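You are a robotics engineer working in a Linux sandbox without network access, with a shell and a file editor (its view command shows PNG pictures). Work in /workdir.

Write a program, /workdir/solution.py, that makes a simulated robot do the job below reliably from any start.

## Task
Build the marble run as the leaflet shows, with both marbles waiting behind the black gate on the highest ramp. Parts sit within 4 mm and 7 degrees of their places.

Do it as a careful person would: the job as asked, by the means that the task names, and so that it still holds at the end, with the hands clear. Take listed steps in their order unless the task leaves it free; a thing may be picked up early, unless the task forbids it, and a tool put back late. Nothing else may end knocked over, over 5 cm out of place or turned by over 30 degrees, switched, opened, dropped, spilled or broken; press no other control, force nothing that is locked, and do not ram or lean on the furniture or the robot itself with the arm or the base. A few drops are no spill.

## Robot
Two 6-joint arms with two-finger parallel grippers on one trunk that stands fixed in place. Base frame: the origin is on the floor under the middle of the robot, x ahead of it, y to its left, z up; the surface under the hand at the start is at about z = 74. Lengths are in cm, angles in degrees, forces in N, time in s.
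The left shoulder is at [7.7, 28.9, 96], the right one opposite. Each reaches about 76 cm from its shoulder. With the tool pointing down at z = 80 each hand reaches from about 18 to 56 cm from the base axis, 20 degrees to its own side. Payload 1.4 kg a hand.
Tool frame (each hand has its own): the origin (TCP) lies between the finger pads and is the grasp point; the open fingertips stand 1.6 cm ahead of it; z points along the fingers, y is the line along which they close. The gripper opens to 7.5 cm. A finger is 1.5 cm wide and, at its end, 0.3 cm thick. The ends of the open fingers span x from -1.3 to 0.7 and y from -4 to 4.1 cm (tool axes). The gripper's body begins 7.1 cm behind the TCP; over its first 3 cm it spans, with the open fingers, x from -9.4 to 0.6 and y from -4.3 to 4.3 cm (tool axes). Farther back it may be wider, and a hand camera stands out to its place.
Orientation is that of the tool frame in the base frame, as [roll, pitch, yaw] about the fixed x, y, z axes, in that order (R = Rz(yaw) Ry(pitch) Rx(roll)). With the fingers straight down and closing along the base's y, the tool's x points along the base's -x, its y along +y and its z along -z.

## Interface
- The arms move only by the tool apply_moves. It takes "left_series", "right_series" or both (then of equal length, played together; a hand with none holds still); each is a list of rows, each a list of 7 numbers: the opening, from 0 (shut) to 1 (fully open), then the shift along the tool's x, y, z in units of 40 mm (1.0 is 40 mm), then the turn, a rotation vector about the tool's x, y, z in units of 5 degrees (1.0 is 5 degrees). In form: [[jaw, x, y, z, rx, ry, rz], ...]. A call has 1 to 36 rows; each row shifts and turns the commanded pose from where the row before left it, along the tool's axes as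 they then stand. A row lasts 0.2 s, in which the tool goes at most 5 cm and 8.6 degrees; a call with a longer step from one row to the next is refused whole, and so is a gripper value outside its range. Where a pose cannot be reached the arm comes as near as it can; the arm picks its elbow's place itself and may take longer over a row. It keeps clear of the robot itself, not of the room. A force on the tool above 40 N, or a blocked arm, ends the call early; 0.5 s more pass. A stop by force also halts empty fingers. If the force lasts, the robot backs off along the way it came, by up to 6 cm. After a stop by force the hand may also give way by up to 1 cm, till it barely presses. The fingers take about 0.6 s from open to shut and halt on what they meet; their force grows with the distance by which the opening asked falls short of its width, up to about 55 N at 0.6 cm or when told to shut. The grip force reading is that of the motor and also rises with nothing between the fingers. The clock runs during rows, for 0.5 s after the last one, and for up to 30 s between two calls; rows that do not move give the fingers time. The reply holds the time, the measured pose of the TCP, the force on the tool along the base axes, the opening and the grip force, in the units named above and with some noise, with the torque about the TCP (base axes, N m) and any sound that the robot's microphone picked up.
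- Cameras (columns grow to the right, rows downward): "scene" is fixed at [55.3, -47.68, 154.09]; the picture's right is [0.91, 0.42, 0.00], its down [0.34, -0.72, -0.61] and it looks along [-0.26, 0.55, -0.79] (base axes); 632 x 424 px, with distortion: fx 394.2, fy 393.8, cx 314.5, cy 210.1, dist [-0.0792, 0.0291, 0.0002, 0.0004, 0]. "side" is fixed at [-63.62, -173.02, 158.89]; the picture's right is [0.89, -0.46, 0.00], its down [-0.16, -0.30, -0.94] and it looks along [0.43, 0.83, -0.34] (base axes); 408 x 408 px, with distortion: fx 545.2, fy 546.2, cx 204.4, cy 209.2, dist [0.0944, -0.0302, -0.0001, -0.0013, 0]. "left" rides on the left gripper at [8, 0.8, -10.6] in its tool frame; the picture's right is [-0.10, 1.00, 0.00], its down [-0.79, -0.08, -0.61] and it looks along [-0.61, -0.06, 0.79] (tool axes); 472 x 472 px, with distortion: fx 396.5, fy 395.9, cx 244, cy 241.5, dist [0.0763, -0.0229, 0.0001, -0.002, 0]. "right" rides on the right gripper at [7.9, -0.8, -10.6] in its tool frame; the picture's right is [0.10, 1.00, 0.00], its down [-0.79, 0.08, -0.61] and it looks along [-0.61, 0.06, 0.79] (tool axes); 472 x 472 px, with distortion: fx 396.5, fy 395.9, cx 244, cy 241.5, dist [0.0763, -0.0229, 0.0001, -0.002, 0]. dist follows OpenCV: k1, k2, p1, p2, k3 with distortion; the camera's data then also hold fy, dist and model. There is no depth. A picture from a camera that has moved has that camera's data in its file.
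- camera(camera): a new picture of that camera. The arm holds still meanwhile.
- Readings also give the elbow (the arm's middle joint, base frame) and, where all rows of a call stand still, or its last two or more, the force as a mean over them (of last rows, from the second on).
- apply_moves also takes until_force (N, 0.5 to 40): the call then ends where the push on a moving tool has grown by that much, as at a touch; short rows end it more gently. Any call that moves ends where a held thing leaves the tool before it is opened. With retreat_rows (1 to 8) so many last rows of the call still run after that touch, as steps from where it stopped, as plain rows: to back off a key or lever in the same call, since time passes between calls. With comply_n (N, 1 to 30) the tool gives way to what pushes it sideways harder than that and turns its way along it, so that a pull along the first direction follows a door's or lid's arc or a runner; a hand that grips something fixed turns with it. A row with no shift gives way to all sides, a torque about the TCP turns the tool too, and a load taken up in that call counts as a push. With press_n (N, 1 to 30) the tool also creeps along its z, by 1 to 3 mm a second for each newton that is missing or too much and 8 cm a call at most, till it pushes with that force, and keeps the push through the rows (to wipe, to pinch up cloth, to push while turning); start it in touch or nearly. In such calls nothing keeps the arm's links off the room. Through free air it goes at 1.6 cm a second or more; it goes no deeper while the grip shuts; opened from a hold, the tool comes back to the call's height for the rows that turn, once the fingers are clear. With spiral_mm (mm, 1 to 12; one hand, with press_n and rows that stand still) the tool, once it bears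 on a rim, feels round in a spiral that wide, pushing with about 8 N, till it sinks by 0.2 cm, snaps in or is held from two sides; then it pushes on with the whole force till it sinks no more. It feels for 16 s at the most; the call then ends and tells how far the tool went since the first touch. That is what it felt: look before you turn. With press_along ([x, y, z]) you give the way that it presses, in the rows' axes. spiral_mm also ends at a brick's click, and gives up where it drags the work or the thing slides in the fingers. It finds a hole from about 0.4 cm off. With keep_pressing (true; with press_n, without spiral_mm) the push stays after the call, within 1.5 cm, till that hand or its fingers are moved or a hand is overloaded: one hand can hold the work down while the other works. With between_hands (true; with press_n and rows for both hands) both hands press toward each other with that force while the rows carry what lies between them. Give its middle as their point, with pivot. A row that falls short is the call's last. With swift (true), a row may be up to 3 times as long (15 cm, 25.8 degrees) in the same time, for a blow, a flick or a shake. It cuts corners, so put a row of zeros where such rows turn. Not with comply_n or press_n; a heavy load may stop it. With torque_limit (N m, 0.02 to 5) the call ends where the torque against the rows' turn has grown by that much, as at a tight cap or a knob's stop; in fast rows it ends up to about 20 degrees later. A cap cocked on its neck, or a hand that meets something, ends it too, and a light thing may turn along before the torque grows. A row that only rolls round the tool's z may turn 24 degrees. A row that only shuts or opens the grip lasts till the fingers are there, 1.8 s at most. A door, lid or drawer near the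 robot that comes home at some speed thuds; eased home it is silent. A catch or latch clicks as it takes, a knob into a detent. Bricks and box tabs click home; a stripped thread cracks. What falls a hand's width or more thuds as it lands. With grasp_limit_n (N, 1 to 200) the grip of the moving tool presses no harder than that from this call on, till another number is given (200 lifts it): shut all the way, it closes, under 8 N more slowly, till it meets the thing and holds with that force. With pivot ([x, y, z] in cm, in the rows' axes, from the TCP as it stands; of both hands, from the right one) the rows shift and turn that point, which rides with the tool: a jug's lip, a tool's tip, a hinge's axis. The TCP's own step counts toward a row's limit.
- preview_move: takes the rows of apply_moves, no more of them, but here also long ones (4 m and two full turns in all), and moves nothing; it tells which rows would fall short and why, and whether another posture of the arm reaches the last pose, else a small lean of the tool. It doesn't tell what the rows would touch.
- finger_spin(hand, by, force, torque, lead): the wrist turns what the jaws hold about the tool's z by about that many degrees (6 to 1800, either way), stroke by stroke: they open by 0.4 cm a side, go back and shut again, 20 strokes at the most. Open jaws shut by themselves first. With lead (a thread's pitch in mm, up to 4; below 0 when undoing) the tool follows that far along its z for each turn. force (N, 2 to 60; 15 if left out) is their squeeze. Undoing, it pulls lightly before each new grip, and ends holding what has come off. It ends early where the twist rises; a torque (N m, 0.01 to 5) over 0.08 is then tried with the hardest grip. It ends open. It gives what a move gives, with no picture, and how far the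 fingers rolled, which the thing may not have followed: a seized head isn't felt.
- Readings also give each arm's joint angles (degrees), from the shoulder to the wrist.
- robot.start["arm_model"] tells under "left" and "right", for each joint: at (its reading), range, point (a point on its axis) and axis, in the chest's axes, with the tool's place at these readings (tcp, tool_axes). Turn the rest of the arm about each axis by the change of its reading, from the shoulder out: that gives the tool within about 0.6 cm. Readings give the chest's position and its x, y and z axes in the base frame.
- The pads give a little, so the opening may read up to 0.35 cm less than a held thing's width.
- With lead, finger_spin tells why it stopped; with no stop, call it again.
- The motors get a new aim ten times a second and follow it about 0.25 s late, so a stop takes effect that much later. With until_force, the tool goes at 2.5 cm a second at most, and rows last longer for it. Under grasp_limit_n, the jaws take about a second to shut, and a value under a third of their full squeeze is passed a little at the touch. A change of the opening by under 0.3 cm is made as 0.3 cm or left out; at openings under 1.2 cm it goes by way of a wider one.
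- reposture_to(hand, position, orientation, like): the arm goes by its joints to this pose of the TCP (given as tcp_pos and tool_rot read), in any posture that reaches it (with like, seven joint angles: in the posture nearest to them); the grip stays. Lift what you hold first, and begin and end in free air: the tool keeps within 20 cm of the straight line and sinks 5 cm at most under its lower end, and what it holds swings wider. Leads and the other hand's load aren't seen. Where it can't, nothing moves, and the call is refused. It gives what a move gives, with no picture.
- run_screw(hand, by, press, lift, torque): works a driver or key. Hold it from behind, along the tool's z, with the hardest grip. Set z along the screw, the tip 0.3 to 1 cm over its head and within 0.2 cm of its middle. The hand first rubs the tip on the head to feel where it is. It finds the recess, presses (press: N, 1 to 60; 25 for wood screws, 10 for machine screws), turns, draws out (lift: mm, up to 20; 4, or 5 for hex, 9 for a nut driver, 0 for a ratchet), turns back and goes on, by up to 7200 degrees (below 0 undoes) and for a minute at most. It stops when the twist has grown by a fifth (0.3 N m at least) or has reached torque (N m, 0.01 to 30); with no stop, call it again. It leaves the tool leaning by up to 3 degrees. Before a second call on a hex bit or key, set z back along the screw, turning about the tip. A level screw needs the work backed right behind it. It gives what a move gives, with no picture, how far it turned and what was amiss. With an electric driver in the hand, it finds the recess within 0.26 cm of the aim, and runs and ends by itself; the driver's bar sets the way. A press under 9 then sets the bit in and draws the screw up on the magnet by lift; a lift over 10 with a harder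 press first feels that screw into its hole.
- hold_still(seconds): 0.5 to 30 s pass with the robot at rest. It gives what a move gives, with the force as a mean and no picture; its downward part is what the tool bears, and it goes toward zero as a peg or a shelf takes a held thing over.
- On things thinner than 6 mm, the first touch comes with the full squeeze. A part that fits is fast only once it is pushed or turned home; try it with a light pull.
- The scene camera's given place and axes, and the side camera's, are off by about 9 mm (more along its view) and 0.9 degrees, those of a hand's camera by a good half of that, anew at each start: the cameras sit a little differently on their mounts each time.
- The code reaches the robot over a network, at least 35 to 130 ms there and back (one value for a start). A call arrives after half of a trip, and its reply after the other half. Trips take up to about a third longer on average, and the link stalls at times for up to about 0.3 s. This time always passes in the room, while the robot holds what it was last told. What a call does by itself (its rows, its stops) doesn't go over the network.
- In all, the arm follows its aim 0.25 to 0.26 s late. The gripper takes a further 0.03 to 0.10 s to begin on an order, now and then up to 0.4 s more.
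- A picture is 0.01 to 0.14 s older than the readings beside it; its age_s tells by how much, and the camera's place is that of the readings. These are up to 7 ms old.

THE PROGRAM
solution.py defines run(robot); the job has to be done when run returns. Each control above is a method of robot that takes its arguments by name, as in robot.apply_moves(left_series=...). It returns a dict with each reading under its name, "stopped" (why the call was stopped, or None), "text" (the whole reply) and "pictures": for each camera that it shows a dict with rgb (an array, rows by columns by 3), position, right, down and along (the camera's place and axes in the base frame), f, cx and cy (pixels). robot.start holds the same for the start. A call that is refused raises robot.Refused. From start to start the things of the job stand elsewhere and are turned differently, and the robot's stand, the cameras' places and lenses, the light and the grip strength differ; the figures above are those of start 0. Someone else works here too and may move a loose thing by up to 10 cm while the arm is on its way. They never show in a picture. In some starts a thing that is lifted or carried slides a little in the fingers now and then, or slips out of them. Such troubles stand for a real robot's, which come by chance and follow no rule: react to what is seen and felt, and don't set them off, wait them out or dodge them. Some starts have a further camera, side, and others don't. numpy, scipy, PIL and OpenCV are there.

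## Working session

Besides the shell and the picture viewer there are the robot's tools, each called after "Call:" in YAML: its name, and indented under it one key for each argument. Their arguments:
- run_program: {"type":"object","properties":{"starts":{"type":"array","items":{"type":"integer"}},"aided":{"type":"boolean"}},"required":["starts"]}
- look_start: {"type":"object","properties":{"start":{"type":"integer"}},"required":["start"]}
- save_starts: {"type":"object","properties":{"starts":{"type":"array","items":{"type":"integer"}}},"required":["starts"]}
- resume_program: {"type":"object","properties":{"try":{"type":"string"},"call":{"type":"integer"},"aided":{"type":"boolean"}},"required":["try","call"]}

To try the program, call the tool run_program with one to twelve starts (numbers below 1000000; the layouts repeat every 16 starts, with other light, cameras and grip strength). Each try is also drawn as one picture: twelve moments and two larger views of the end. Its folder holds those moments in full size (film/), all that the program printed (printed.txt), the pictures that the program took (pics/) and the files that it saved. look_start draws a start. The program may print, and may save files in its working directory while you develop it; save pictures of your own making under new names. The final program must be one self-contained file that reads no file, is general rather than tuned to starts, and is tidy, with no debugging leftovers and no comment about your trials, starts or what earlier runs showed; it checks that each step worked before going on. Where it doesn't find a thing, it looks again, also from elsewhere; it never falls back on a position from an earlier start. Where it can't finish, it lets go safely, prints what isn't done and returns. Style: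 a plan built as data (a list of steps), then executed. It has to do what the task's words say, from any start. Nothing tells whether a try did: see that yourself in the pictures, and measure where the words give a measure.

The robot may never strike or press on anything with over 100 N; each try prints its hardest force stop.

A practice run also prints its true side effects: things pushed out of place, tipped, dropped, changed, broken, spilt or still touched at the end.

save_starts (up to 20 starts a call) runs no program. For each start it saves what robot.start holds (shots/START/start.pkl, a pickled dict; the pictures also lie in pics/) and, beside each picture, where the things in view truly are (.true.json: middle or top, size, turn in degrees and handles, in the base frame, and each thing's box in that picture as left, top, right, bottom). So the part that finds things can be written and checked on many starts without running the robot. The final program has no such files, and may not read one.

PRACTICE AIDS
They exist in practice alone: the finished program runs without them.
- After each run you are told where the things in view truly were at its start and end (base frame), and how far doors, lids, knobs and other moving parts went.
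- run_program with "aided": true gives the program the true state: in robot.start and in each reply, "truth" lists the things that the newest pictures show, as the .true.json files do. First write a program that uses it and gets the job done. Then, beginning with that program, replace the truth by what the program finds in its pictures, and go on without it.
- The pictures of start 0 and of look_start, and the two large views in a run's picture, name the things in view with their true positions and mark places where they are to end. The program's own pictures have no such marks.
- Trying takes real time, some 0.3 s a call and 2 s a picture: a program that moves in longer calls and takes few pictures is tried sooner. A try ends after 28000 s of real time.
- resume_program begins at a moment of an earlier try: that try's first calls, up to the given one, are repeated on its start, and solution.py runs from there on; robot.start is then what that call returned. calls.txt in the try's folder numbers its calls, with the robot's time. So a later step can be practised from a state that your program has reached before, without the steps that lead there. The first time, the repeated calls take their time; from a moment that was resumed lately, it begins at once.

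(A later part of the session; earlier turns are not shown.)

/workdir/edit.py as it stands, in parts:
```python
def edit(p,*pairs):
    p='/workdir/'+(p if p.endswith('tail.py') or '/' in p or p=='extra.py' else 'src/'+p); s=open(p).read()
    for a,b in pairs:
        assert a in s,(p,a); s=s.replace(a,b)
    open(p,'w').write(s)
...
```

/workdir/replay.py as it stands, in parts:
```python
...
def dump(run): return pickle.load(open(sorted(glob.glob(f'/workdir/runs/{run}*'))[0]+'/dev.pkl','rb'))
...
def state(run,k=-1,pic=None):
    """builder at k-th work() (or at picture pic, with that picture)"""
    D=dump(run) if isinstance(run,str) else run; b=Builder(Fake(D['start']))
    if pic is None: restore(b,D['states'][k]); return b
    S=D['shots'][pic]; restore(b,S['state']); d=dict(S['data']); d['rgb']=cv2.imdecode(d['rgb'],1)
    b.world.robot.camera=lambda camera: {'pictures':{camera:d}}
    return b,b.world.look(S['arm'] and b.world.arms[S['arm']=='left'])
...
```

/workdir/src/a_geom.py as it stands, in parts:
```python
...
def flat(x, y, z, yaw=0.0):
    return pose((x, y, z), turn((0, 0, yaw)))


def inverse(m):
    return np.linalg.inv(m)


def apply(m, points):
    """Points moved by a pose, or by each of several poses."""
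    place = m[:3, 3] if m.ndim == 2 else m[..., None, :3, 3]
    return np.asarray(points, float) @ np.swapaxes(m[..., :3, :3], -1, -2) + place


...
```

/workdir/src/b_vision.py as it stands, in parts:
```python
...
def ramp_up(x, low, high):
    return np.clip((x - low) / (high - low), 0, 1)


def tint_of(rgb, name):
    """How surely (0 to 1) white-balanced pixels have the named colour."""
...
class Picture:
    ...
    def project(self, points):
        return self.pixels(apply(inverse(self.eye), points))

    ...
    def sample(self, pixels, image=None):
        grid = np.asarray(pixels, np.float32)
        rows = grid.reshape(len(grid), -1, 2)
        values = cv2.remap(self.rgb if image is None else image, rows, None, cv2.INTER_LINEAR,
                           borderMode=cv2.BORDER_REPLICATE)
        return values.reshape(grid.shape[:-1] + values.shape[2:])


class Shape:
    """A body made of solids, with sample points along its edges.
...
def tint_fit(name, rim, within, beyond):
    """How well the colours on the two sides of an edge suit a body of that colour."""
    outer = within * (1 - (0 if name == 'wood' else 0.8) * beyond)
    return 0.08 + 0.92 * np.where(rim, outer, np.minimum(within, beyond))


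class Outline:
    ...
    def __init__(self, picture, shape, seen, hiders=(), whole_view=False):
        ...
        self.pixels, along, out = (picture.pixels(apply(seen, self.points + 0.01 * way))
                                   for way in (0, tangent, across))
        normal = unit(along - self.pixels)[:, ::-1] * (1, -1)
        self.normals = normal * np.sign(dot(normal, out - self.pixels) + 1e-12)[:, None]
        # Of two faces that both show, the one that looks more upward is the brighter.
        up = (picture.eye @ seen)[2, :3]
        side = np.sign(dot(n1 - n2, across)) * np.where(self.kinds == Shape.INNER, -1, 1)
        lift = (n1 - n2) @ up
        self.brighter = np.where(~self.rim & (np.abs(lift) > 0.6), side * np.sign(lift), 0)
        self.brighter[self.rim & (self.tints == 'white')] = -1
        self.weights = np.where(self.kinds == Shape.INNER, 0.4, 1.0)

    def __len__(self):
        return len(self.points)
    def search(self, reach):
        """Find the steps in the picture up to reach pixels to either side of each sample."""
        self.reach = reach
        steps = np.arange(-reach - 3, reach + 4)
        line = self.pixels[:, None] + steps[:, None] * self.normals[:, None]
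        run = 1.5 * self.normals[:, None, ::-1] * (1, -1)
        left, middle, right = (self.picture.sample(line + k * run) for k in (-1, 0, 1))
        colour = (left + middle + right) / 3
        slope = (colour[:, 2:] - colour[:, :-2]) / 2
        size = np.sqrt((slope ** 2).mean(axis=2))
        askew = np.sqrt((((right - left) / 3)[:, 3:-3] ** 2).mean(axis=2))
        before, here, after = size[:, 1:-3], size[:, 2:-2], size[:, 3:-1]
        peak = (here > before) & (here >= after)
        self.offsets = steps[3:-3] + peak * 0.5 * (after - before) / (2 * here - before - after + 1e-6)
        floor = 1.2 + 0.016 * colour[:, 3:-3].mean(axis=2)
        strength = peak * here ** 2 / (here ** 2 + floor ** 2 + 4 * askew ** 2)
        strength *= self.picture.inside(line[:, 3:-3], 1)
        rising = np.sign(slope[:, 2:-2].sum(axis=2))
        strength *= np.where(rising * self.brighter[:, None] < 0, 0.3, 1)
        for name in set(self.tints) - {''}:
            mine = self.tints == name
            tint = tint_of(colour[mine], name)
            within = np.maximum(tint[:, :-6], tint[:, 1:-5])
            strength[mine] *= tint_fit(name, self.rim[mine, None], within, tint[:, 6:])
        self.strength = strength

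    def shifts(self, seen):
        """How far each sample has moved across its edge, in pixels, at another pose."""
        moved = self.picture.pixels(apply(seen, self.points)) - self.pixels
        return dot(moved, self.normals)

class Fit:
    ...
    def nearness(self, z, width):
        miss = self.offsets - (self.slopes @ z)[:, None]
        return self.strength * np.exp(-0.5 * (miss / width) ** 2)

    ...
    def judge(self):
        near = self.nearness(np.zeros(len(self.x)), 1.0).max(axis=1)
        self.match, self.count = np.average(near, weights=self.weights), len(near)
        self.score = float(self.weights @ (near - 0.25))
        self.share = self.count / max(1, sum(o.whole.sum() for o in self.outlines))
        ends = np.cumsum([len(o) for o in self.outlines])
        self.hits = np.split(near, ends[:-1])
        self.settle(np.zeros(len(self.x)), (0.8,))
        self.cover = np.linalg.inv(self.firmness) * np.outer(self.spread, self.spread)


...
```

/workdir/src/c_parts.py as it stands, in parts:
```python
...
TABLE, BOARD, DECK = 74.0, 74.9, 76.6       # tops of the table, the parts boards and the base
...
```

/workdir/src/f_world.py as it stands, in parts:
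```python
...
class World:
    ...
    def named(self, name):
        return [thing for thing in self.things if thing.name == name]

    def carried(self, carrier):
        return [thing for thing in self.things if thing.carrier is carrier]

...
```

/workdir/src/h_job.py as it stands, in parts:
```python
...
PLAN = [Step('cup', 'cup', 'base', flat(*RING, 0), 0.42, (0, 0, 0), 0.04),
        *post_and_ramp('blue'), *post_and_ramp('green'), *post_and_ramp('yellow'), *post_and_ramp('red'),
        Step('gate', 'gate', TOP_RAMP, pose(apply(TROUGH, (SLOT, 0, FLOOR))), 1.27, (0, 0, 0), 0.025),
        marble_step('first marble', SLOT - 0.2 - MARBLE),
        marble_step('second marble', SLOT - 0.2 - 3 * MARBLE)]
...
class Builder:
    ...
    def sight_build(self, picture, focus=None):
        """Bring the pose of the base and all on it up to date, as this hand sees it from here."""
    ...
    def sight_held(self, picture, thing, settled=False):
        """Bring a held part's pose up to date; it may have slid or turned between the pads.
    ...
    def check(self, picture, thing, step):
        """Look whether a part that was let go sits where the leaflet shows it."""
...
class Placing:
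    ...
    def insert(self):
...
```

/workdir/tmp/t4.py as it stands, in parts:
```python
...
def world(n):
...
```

```bash
cd /workdir && ./lg 017 "WORK yellow" -v | cut -c1-200 | sed -n 1,50p; cat view.py replay.py
```

```text
[193c 69p] WORK yellow post
[193c 69p] route yellow post [45.91 -30.61 81.34] ['take right .3 [-.3 . 5.7] [.3 . -.9]', 'put right .5 [-.3 . 5.7] [.3 . -.9]']
[194c 69p] resync left
[195c 69p] . follow left [.73 -.09 .26 -1.25 1.88 .81]
[196c 69p] . follow right [-.11 .12 -.02 -.06 -.87 .39]
[197c 70p] loose yellow post [46.28 -30.64 81.16] .83/196 [.37 -.03 -.19 -.23 -.46 .69]
[199c 71p] loose yellow post [46.29 -30.49 81.22] .80/205 [.01 .15 .06 -.17 -.39 1.72]
[201c 71p] . pulse [. . . -.07 -.3 .09] -> [.03 -.06 .01 -.06 -.27 .19] K [.88 .83 .94]
[202c 71p] grip right 0 1.9
[204c 72p] held by right .79/212 [.13 .09 .3 -.29 -.11 -1.5]
[204c 72p] WORK yellow post
[204c 72p] route yellow post [46.02 -30.35 85.17] ['put right .6 [-.3 -.1 6.1] [.3 -. -.9]']
[205c 72p] . follow right [.16 -.47 .96 -1.16 .12 -.01]
[207c 73p] . see h 5.01 miss [1.2 .72 2.36 -3.03 -.01] held .70/212 [-. . .] build .68/401 [.29 .08 -.]
[209c 74p] . see h 2.21 miss [.17 .07 .18 -.06 -.34] held .68/153 [-. . -.] build .74/399 [.02 -.05 .01]
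[210c 74p] . pulse [. . . -.23 .18 .28] -> [.02 -. -.02 -.52 .23 .3] K [.89 .86 .86]
[211c 75p] . see h 2.26 miss [-.16 -.12 -.1 .46 .06] held .69/158 [-. . -.] build .72/399 [-.02 .01 .]
[212c 75p] . pulse [. . . .31 -.05 -.07] -> [-.05 .04 -.08 .2 -.12 .] K [.91 .86 .85]
[213c 76p] . see h 2.25 miss [-.07 -.08 -.05 .3 .01] held .72/157 [-. . -.] build .76/381 [.02 -.01 -.01]
[214c 76p] . pulse [. . . .17 . .] -> [.16 -.03 -.01 . .01 -.] K [.99]
[215c 77p] . see h 2.27 miss [-.06 -.08 -.04 .29 .] held .71/153 [-. . -.] build .72/411 [-.07 .11 .01]
[216c 77p] . pulse [. . . .16 . .] -> [-.13 -.02 -.01 .09 -.02 .01] K [1.11]
[217c 78p] . see h 2.27 miss [-.05 -.06 -.01 .27 .01] held .71/159 [-. . -.] build .72/397 [.04 -.09 .01]
[218c 78p] . pulse [. . . .13 . .] -> [.03 -.01 . .11 .03 -.01] K [1.16]
[219c 79p] . see h 2.28 miss [.01 -.01 .07 .18 .01] held .71/155 [-. -. -.] build .76/390 [-. .01 -.01]
[219c 79p] lined up h 2.28 [.01 -.01 .07 .18 .01] bias [. . .] TRUE [-5.96 .59 7.4] yaw -2 tilt 0 err [-.1 .42 -.62] base [41.3, -2.3]-94
[221c 79p] . follow right [.06 -.4 -.11 .69 .19 .09]
[223c 80p] . see h 1.51 miss [-.03 -.02 -.28 .58 .] held .65/130 [-. . -.] build .75/393 [-.05 .05 -.]
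[223c 80p] pressed to 1.10: h 1.51 F [2.7 3. .5] slid [-. . -.] TRUE [-5.75 .5 6.6] yaw -2 tilt 0 err [-.12 .36 -.59] base [41.3, -2.3]-94
[224c 80p] . follow right [.05 -1.46 -1.42 2.45 .23 -.05]
[226c 81p] . see h 1.50 miss [-.17 -.08 -.61 1.08 -.06] held .66/134 [-. -. -.] build .76/384 [.03 -.01 -.01]
[226c 81p] pressed to -.40: h 1.50 F [-3. -2.8 -1.4] slid [-. -. -.] TRUE [-5.75 .5 6.6] yaw -1 tilt 0 err [-.14 .44 -.6] base [41.3, -2.3]-94
[227c 81p] . follow right [.14 -1.96 -1.31 1.89 .87 -.33]
[229c 82p] . see h 1.45 miss [-.77 -.13 -.74 2.24 -.19] held .54/142 [. . -.] build .72/389 [. -. .]
[229c 82p] pressed to -.90: h 1.45 F [-2.3 -2.1 -.3] slid [. . -.] TRUE [-5.86 .69 6.6] yaw -1 tilt 1 err [-.09 .7 -.66] base [41.3, -2.3]-94
[230c 82p] grip right 3.6 3.62
[232c 83p] CHECK yellow post .55/163 [. .02 -. -1.22 .01 -1.19] TRUE [-5.86 6.41 1.] yaw -1 tilt 91 err [-.12 -5.41 3.5] base [41.3, -2.3]-94
[232c 83p] WORK ramp on the yellow post
[232c 83p] route ramp [44.57 23.69 78.18] ['take left 1.3 [-5.2 . 4.4] [.8 . -.6]', 'pass right 3.4 [1.9 . 3.5] [-.3 . -.9]', 'put right .5 [1.9 . 3.5] [-.3 . -.9]']
[233c 83p] . follow right [-.6 -.41 -.13 -1.32 -.4 -.2]
[235c 84p] loose ramp [44.52 23.96 77.99] .77/417 [-.05 .27 -.19 .42 .3 -.02]
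[237c 85p] loose ramp [44.52 23.94 77.96] .79/396 [.01 -.01 -.03 .5 .2 -.06]
[239c 85p] . pulse [. . . -.36 .14 .27] -> [-.04 -.01 -.02 -.31 . .2] K [1.03 .99 1.]
[240c 85p] grip left 0 3.74
[242c 86p] held by left .82/320 [-.01 -.01 . .44 .19 -.02]
[242c 86p] WORK ramp on the yellow post
[242c 86p] route ramp [44.46 23.87 82.34] ['pass right 3.4 [1.9 . 3.5] [-.3 . -.9]', 'put right .5 [1.9 . 3.5] [-.3 . -.9]']
[244c 86p] . follow left [.34 .34 -1.1 .38 1.14 .36]
[245c 87p] held by left .63/320 [. -.01 . .24 .01 -.26]
[246c 87p] . follow right [-. .17 .19 -.05 -.15 -.96]
"""view.py RUN cols scale n[:fitindex,..|all|none][@x0,y0,x1,y1] ...   (hand pics rotated 180; crop after rotation)"""
from dev import *
run=sorted(glob.glob(f'/workdir/runs/{sys.argv[1]}*'))[0]; D=pickle.load(open(run+'/dev.pkl','rb')); k=float(sys.argv[3]); ims=[]
for a in sys.argv[4:]:
    a,_,crop=a.partition('@'); n,_,sel=a.partition(':'); S=D['shots'][int(n)]
    im=cv2.imdecode(S['data']['rgb'],1); im=np.clip(255*(im/255)**0.8,0,255).astype(np.uint8); im=cv2.resize(im,None,fx=k,fy=k,interpolation=cv2.INTER_CUBIC); F=S['fits']
    if sel=='none': F=[]
    elif sel and sel!='all': F=[F[int(i)] for i in sel.split(',')]
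    elif not sel:
        best={}
        for f in F:
            if all(f['known']): best[(tuple(f['names']),tuple(np.round(f['poses'][0][:2,3]/4)))]=f
            elif any(t[0]==f['names'][0] and np.linalg.norm(t[1][:3,3]-f['poses'][0][:3,3])<1e-6 for t in (D['shots'].get(int(n)+1) or {'things':D['end']})['things']): best[id(f)]=f
        F=list(best.values())
    for f in F:
        for u,h in zip(f['px'],f['hits'] if len(f['hits'])==len(f['px']) else np.zeros(len(f['px']))):
            x,y=np.rint((u+.5)*k-.5).astype(int); im[y:y+1+(k>2),x:x+1+(k>2)]=(0,255,0) if h>.4 else (255,0,255)
    if S['arm']: im=im[::-1,::-1]
    if crop: x0,y0,x1,y1=(int(int(v)*k) for v in crop.split(',')); im=im[y0:y1,x0:x1]
    im=np.ascontiguousarray(im); cv2.putText(im,f"{n} {S['arm']}",(3,14),0,0.5,(255,255,0),1); ims.append(im)
    print(n,S['arm'],*[f"{'+'.join(x[:5] for x in f['names'])} {f['match']:.2f}/{f['count']}" for f in F][:14],sep='; ')
sheet(ims,int(sys.argv[2]))
from dev import *
load('a_geom','b_vision','c_parts','d_chain','e_arm','f_world','g_plan','h_job')
class Fake:
    class Refused(Exception): pass
    def __init__(s,start): s.start=start
    def reposture_to(s,**k): raise s.Refused
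def dump(run): return pickle.load(open(sorted(glob.glob(f'/workdir/runs/{run}*'))[0]+'/dev.pkl','rb'))
def restore(b,S):
    w=b.world; w.things=[Thing(t['name'],w.kinds[t['name']],t['local']) for t in S['things']]
    for t,d in zip(w.things,S['things']):
        c=d['carrier']; vars(t).update(d); t.carrier=None if c is None else w.things[c] if isinstance(c,int) else w.arms[c=='left']
    for a,d in zip(w.arms,S['arms']): vars(a).update(d); a.grasp=a.grasp and Grasp(*a.grasp)
    b.built={k:w.things[i] for k,i in S['built'].items()}
def state(run,k=-1,pic=None):
    """builder at k-th work() (or at picture pic, with that picture)"""
    D=dump(run) if isinstance(run,str) else run; b=Builder(Fake(D['start']))
    if pic is None: restore(b,D['states'][k]); return b
    S=D['shots'][pic]; restore(b,S['state']); d=dict(S['data']); d['rgb']=cv2.imdecode(d['rgb'],1)
    b.world.robot.camera=lambda camera: {'pictures':{camera:d}}
    return b,b.world.look(S['arm'] and b.world.arms[S['arm']=='left'])
def nearest(w,arm,q,opening,load=(),skip=()):
    """what is closest, for one posture"""
    balls,(dots,radii)=arm.balls(q[None]),hand_dots(opening); dots=apply(arm.tool(q[None]),np.r_[dots,np.reshape(load,(-1,3))]); radii=np.r_[radii,np.zeros(len(load))]; out=[]
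    for t in w.things:
        if t.carrier is not arm and t not in skip:
            o=[x for x in w.things if x is not t]; out+=[(round(w.distances(dots,radii,o)[0],1),t.name+' hand'),(round(w.distances(balls,BALL_RADII,o)[0],1),t.name+' arm')]
    out.append((round(float((dots[0,:,2]-radii).min()-TABLE),1),'table'))
    out.append((round(min((s.distance(np.r_[dots[0],balls[0]])-np.r_[radii,BALL_RADII]-.5).min() for s in STAND),1),'stand'))
    return [(float(a),b) for a,b in sorted(out)[:3]], round(float(w.clearance(arm,q[None],opening,skip,load,w.other(arm).q)[0]),1)
```

```bash
cd /workdir && python3 view.py 017 3 0.9 72:all 73:all 79:all 80:all 82:all 83:all && echo ok
```

```text
72; right; yello 0.32/207; yello 0.79/212
73; right; yello 0.70/212; yello 0.57/212; base+blue +green+cup+ramp+ramp 0.68/401
79; right; yello 0.71/155; yello 0.47/159; base+blue +green+cup+ramp+ramp 0.76/390
80; right; yello 0.65/130; yello 0.43/128; yello 0.45/131; base+blue +green+cup+ramp+ramp 0.75/393
82; right; yello 0.54/142; yello 0.44/135; yello 0.47/130; base+blue +green+cup+ramp+ramp 0.72/389
83; right; base+blue +green+cup+ramp+ramp 0.72/375; yello 0.55/163
ok
```

View /workdir/tmp/m.png

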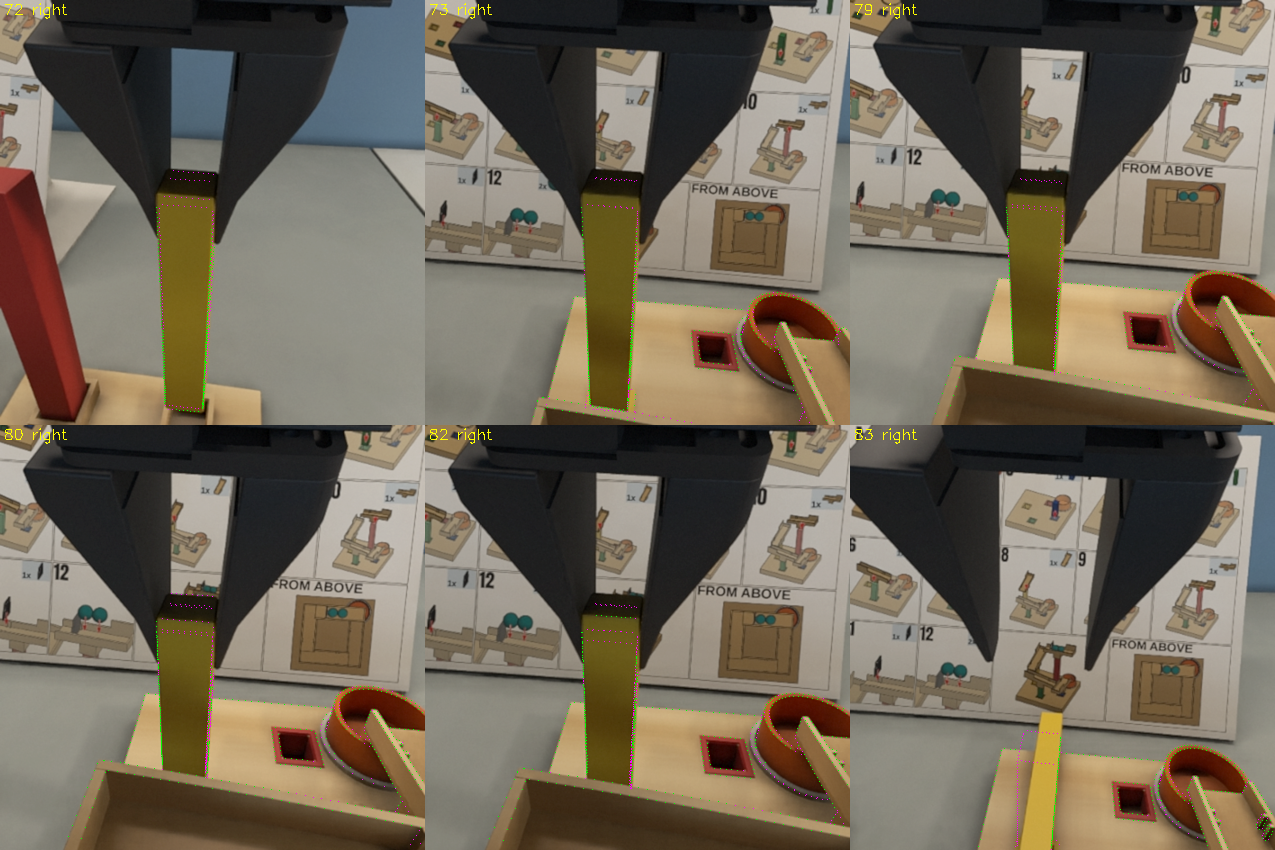

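```bash
cd /workdir && cat src/a_geom.py | sed -n 1,135p | grep -n "^def \|^class \|    def " ; cat > tmp/p1.py <<'EOF'
import sys; sys.path.insert(0,'/workdir')
from replay import *
D=dump('017')
for n in (70,71,72):
    b,p=state(D,pic=n); t,=b.world.named('yellow post')
    col=p.project(apply(t.pose,[(0,0,6.5),(0,0,6.9),(0,0,7.1)]))
    print(n,p.sample(col[None])[0].round(), tint_of(p.sample(col[None])[0],'yellow'))
EOF
python3 tmp/p1.py; python3 view.py 017 3 2 70:-1@150,150,330,472 71:-1@150,150,330,472 72:-1@130,150,310,472
```

```text
6:def unit(v):
11:def dot(a, b):
15:def turn(vector):
20:def turn_of(matrix):
25:def pose(place=(0, 0, 0), axes=None):
33:def flat(x, y, z, yaw=0.0):
37:def inverse(m):
41:def apply(m, points):
47:def nudge(six):
52:def six_of(m):
56:def swung(m, six, centre):
61:def gap(a, b):
67:def yaw_of(m):
71:def tilt_of(m):
75:def wrap(angle, period=360.0):
79:def raised(m, height):
83:def backed(tool, distance):
87:def withdrawn(tool, distance):
95:class Solid:
98:    def __init__(self, corners):
105:    def distance(self, points):
109:    def blocks(self, eye, points):
119:    def edges(self):
128:def block(xs, ys, zs, frame=None):
133:def circle(radius, z=0.0, count=16, at=(0, 0)):
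70 [[182. 146.  46.]
 [183. 146.  44.]
 [182. 146.  43.]] [0.84 0.86 0.93]
71 [[48. 38.  7.]
 [92. 70. 18.]
 [95. 73. 23.]] [1.   0.64 0.35]
72 [[17. 13.  4.]
 [16. 12.  4.]
 [95. 96. 93.]] [0.16 0.   0.  ]
70; right; red p 0.91/256
71; right; yello 0.80/205
72; right; yello 0.79/212
```

View /workdir/tmp/m.png

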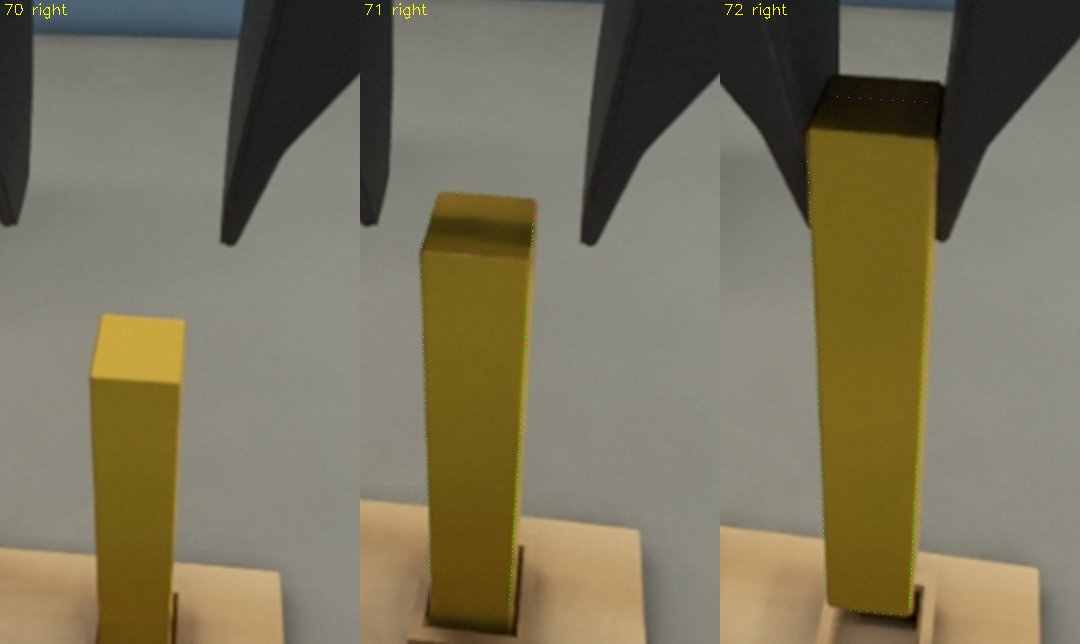

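```bash
cd /workdir && cat edit.py && cat > tmp/ed1.py <<'EOF'
import sys; sys.path.insert(0,'/workdir')
from edit import *
edit('src/b_vision.py',
("""        self.brighter = np.where(~self.rim & (np.abs(lift) > 0.6), side * np.sign(lift), 0)
""","""        self.plain = np.isin(self.tints, ('', 'wood', 'white'))
        self.brighter = np.where(self.plain & ~self.rim & (np.abs(lift) > 0.6), side * np.sign(lift), 0)
"""),
("""            mine = self.tints == name
            tint = tint_of(colour[mine], name)
            within = np.maximum(tint[:, :-6], tint[:, 1:-5])
            strength[mine] *= tint_fit(name, self.rim[mine, None], within, tint[:, 6:])
        self.strength = strength
""","""            mine = self.tints == name
            tint, rim = tint_of(colour[mine], name), self.rim[mine, None]
            shaded = 0.8 * ramp_up(colour[mine].sum(axis=2), 90, 50) * ~self.plain[mine, None]
            own = np.maximum(tint, shaded)
            within = np.maximum(own[:, :-6], own[:, 1:-5])
            strength[mine] *= tint_fit(name, rim, within, np.where(rim, tint, own)[:, 6:])
            if not self.plain.any() and rim.any():
                self.filled = ramp_up(within[rim[:, 0], reach].mean(), 0.3, 0.7)
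        self.strength = strength
"""),
("""        self.weights = np.where(self.kinds == Shape.INNER, 0.4, 1.0)
""","""        self.weights = np.where(self.kinds == Shape.INNER, 0.4, 1.0)
        self.filled = 1.0           # how well a body of one colour has that all round its outline
"""),
("""        near = self.nearness(np.zeros(len(self.x)), 1.0).max(axis=1)
        self.match""","""        near = self.nearness(np.zeros(len(self.x)), 1.0).max(axis=1)
        near *= np.concatenate([np.full(len(o), o.filled) for o in self.outlines])
        self.match"""))
EOF
python3 tmp/ed1.py; cat > tmp/p2.py <<'EOF'
import sys; sys.path.insert(0,'/workdir')
from replay import *
np.set_printoptions(precision=2,suppress=True)
D=dump('017')
def tr(S,name,near):
    T=[t for t in S['truth'] if name.split()[-1] in t['name'].split() and name.split()[0] in t['name'] and 'board' not in t['name']]
    return min(T,key=lambda t:np.linalg.norm(near-t['centre']),default=None)
for n in (30,31,34,50,51,57,72,73,79,80):
    b,p=state(D,pic=n); t,=b.world.carried(p.arm); S=D['shots'][n]
    f=b.sight_held(p,t); s=''
    if n not in (30,50,72):
        b.sight_build(p); B=tr(S,'base',t.centre); T=tr(S,t.name,t.centre)
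        s=apply(inverse(b.built['base'].pose),t.centre)-apply(inverse(flat(*B['centre'][:2],DECK,B['yaw'])),T['centre'])
    print(n,t.name,'%.2f/%d'%(f.match,f.count),f.x,f.outlines[0].filled,s)
for n in (37,60,83,27):
    b,p=state(D,pic=n); step=PLAN[{37:1,60:3,83:5,27:0}[n]]; t,=b.world.named(step.part)
    b.checked=lambda s,f,off: print(n,s.label,'%.2f/%d'%(f.match,f.count),off,f.outlines[0].filled)
    try: b.check(p,t,step)
    except Trouble as e: print(e)
EOF
python3 tmp/p2.py
```

```text
def edit(p,*pairs):
    p='/workdir/'+(p if p.endswith('tail.py') or '/' in p or p=='extra.py' else 'src/'+p); s=open(p).read()
    for a,b in pairs:
        assert a in s,(p,a); s=s.replace(a,b)
    open(p,'w').write(s)
def between(p,a,b,new):
    p='/workdir/src/'+p; s=open(p).read(); i=s.index(a); j=s.index(b,i) if b else len(s); open(p,'w').write(s[:i]+new+s[j:])
30 blue post 0.64/93 [ 0.05  0.01  0.01 -0.08  0.08 -0.01] 1.0 
31 blue post 0.53/93 [ 0.03 -0.   -0.02 -0.08  0.1  -0.  ] 1.0 [0.02 0.04 0.09]
34 blue post 0.53/93 [-0.01 -0.    0.02 -0.12  0.06  0.04] 1.0 [-0.03 -0.01 -0.01]
50 green post 0.80/148 [-0.14  0.06  0.06 -0.93 -0.74 -0.52] 1.0 
51 green post 0.88/149 [-0.02  0.02 -0.27 -0.48  0.83 -0.29] 1.0 [-0.02 -0.02 -0.04]
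57 green post 0.85/118 [ 0.03  0.02 -0.04 -0.45 -0.09 -0.37] 1.0 [ 0.03  0.02 -0.01]
72 yellow post 0.84/205 [-0.03  0.1  -0.1  -0.27 -0.21 -1.45] 1.0 
73 yellow post 0.70/212 [-0.  0.  0.  0.  0.  0.] 1.0 [-0.1   0.42 -0.59]
79 yellow post 0.71/155 [-0. -0.  0.  0. -0.  0.] 1.0 [-0.1   0.43 -0.62]
80 yellow post 0.63/129 [ 0.05  0.01 -0.64 -0.02  0.73 -0.52] 1.0 [-0.05  0.01 -0.  ]
37 blue post 0.50/94 [-0.01 -0.02  0.02  0.24 -0.08  0.27] 1.0
60 green post 0.83/134 [-0.02  0.01 -0.01 -0.36  0.8  -0.4 ] 1.0
83 yellow post 0.50/163 [ 0.    0.02 -0.   -1.22  0.01 -1.19] 0.92445
27 cup 0.69/150 [ 0.02 -0.08 -0.01 -0.22  0.17  0.01] 1.0
```

```bash
cd /workdir && cat > tmp/p3.py <<'EOF'
import sys; sys.path.insert(0,'/workdir')
from replay import *
np.set_printoptions(precision=2,suppress=True)
D=dump('017')
b,p=state(D,pic=83)
for u in [(472-185,472-400),(472-185,472-440),(472-215,472-400),(472-300,472-400),(472-250,472-450)]:
    c=p.sample(np.array([[u]]))[0]; print(u,c.round(),tint_of(c,'yellow'),tint_of(c,'wood'))
EOF
python3 tmp/p3.py; python3 view.py 017 3 2 83:-1@130,250,310,472 34:0@140,170,320,392 37:-1@140,250,320,472
```

```text
(287, 72) [[144. 119.  81.]] [0.] [1.]
(287, 32) [[131. 111.  82.]] [0.] [1.]
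(257, 72) [[182. 151.  46.]] [1.] [1.]
(172, 72) [[134.  51.  44.]] [0.] [0.]
(222, 22) [[156. 131.  93.]] [0.] [1.]
83; right; yello 0.55/163
34; right; blue  0.54/93
37; right; blue  0.50/94
```

View /workdir/tmp/m.png

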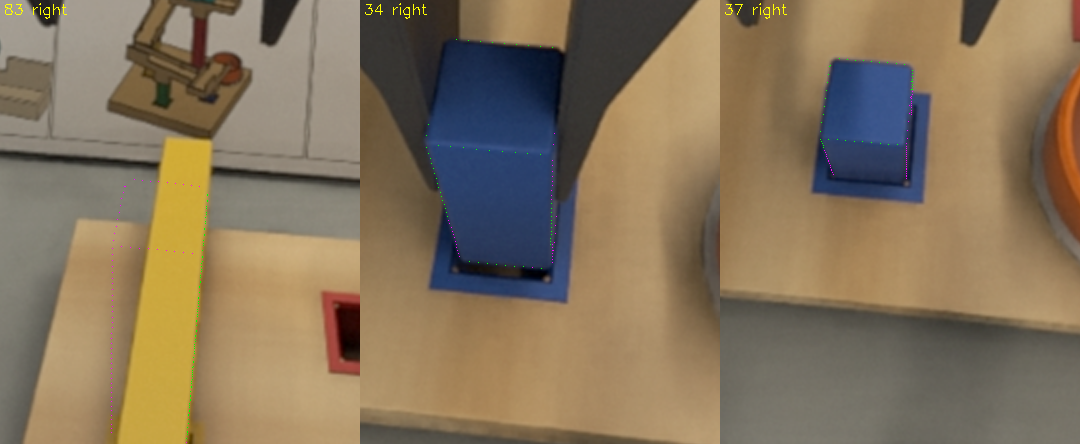

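```bash
cd /workdir && sed -n 40,135p src/a_geom.py && cat src/head.py && cat src/d_chain.py | grep -n "def \|\"\"\"" && cat build.py lg && cat tmp/t3.py | head -40
```

```text
def apply(m, points):
    """Points moved by a pose, or by each of several poses."""
    place = m[:3, 3] if m.ndim == 2 else m[..., None, :3, 3]
    return np.asarray(points, float) @ np.swapaxes(m[..., :3, :3], -1, -2) + place


def nudge(six):
    """Pose of a shift (cm) and a rotation vector (degrees)."""
    return pose(six[:3], turn(six[3:]))


def six_of(m):
    return np.concatenate([m[..., :3, 3], turn_of(m[..., :3, :3])], axis=-1)


def swung(m, six, centre):
    """A pose shifted, and turned about a point, along the room's axes."""
    return pose(centre) @ nudge(six) @ pose(-np.asarray(centre)) @ m


def gap(a, b):
    """Distance (cm) and angle (degrees) between two poses."""
    d = six_of(inverse(a) @ b)
    return np.linalg.norm(d[:3]), np.linalg.norm(d[3:])


def yaw_of(m):
    return math.degrees(math.atan2(m[1, 0], m[0, 0]))


def tilt_of(m):
    return math.degrees(math.acos(np.clip(m[2, 2], -1, 1)))


def wrap(angle, period=360.0):
    return (angle + period / 2) % period - period / 2


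def raised(m, height):
    return pose((0, 0, height)) @ m


def backed(tool, distance):
    return tool @ pose((0, 0, -distance))


def withdrawn(tool, distance):
    """The tool moved away from what is between its fingers: halfway between back and up."""
    way = unit(tool[..., 2, :3] * (1, 0, 1) - 1.01 * EZ)
    out = np.array(tool)
    out[..., :3, 3] += distance * (tool[..., :3, :3] @ way[..., None])[..., 0]
    return out


class Solid:
    """A convex body: the hull of some corners."""

    def __init__(self, corners):
        self.corners = np.asarray(corners, float)
        planes = np.unique(ConvexHull(self.corners).equations.round(5), axis=0)
        self.normals, self.offsets = planes[:, :3], planes[:, 3]
        self.middle = (self.corners.min(0) + self.corners.max(0)) / 2
        self.radius = np.linalg.norm(self.corners - self.middle, axis=1).max()

    def distance(self, points):
        """Lower bound of the distance to the body; below zero inside it."""
        return (points @ self.normals.T + self.offsets).max(axis=-1)

    def blocks(self, eye, points):
        """Which of the points the body hides from the eye."""
        start = self.normals @ eye + self.offsets
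        rate = (points - eye) @ self.normals.T
        rate[np.abs(rate) < 1e-9] = 1e-9
        at = -start / rate
        enter = np.where(rate < 0, at, 0).max(axis=1)
        leave = np.where(rate > 0, at, 1).min(axis=1)
        return np.minimum(leave, 1) > np.maximum(enter, 0)

    def edges(self):
        """Each edge as its two ends and the normals of its two faces."""
        on = np.abs(self.corners @ self.normals.T + self.offsets) < 1e-3
        for i, j in itertools.combinations(range(len(self.corners)), 2):
            faces = self.normals[on[i] & on[j]]
            if len(faces) == 2:
                yield self.corners[i], self.corners[j], faces[0], faces[1]


def block(xs, ys, zs, frame=None):
    corners = np.array(list(itertools.product(xs, ys, zs)), float)
    return Solid(corners if frame is None else apply(frame, corners))


def circle(radius, z=0.0, count=16, at=(0, 0)):
    a = (np.arange(count) + 0.5) * 2 * np.pi / count
    return np.c_[at[0] + radius * np.cos(a), at[1] + radius * np.sin(a), np.full(count, z)]
import collections
import functools
import heapq
import itertools
import math

import cv2
import numpy as np
from scipy import ndimage
from scipy.spatial import ConvexHull
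from scipy.spatial.transform import Rotation
7:def about(axis, degrees):
8:    """Rotation matrices about one of the three axes."""
20:    """An arm's geometry: a turning foot, three parallel joints, and a wrist that swings and rolls."""
22:    def __init__(self, model, chest):
38:    def links(self, q):
39:        """For joint angles: shoulder, elbow, wrist, hand pivot; the joints' axes; the tool's pose."""
54:    def tool(self, q):
57:    def slopes(self, q, point):
58:        """Shift (cm) and turn (degrees) of a point on the hand for one degree of each joint."""
63:    def torques(self, q):
64:        """Roughly what the arm's own weight puts on each joint, in N m."""
76:    def solve(self, tool):
77:        """Joint angles for tool poses, elbow up, and how many degrees they are from any limit."""
95:    def room(self, q):
"""build.py [final] | [resume RUN K(work index)|pN(picture)] [exp FILE]"""
import sys,glob,pickle,base64,zlib
import numpy as np
parts=['src/head.py']+sorted(glob.glob('src/[a-z]_*.py')); A=sys.argv
s='\n\n'.join(open(p).read().rstrip('\n')+'\n' for p in parts)
if 'final' not in A:
    extra=open('extra.py').read()
    if 'resume' in A:
        run,k=A[A.index('resume')+1:][:2]; run=sorted(glob.glob(f'runs/{run}*'))[0]; D=pickle.load(open(run+'/dev.pkl','rb'))
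        S=D['shots'][int(k[1:])]['state'] if k[0]=='p' else next(x for x in D['states'][::-1] if x['call']==int(k))
        st=dict(D['start']); st['pictures']={n:dict(p,rgb=np.zeros((8,8,3),np.uint8)) for n,p in st['pictures'].items()}; st.pop('truth',None)
        extra+='\nimport base64, zlib\nRESUME = pickle.loads(zlib.decompress(base64.b64decode(%r)))\n'%base64.b64encode(zlib.compress(pickle.dumps((st,S))))+open('resume.py').read()
        print('resume',run[5:],'call',S['call'])
    if 'exp' in A: extra+='\n'+open(A[A.index('exp')+1]).read()
    s+=open('devtail.py').read().replace('exec(EXTRA)',extra)
open('solution.py','w').write(s); compile(s,'solution.py','exec'); print(len(s.splitlines()),'lines')
#!/bin/bash
# lg RUN [from-pattern] [-v]
f=$(ls -d /workdir/runs/$1*)/log.txt
sed -n "/${2:-WORK}/,\$p" $f | grep -v "^  \|Traceback" | { if [ "$3" = -v ]; then cat; else grep -v "\]   \. "; fi; } | sed 's/np.float64//g; s/  */ /g; s/\[ /[/g; s/ \]/]/g; s/\([ [-]\)0\./\1./g; s/ [0-9]*s\]/]/' | cut -c1-240
import sys; sys.path.insert(0,'/workdir')
from dev import *
load('a_geom','b_vision','c_parts','d_chain','e_arm','f_world','g_plan','h_job')
class Fake:
    class Refused(Exception): pass
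    def __init__(s,n): s.start=start(n)
    def reposture_to(s,**k): return s.start
    def camera(s,camera): return s.start
ims=[]
for n in map(int,sys.argv[1:]):
    b=Builder(Fake(n)); w=b.world; T=truth(n); p=w.look(); w.discover(p,FIXTURES)
    im=np.clip(p.rgb,0,255).astype(np.uint8)
    for t in w.things:
        for u in Outline(p,t.kind.shape,inverse(p.eye)@t.pose).pixels: im[int(u[1]+.5),int(u[0]+.5)]=(255,0,0)
        tr=[x for x in T if t.name in x['name']]
        print(n,t.name,t.centre,round(yaw_of(t.pose)),[(x['centre'],x['yaw']) for x in tr])
    for a in w.arms:
        for c,r in zip(a.balls(a.q),BALL_RADII):
            u=p.project(c); cv2.circle(im,tuple(np.rint(u).astype(int)),int(r*p.focal[0]/apply(inverse(p.eye),c)[2]),(0,255,0),1)
    ims.append(im)
sheet(ims,2)
```

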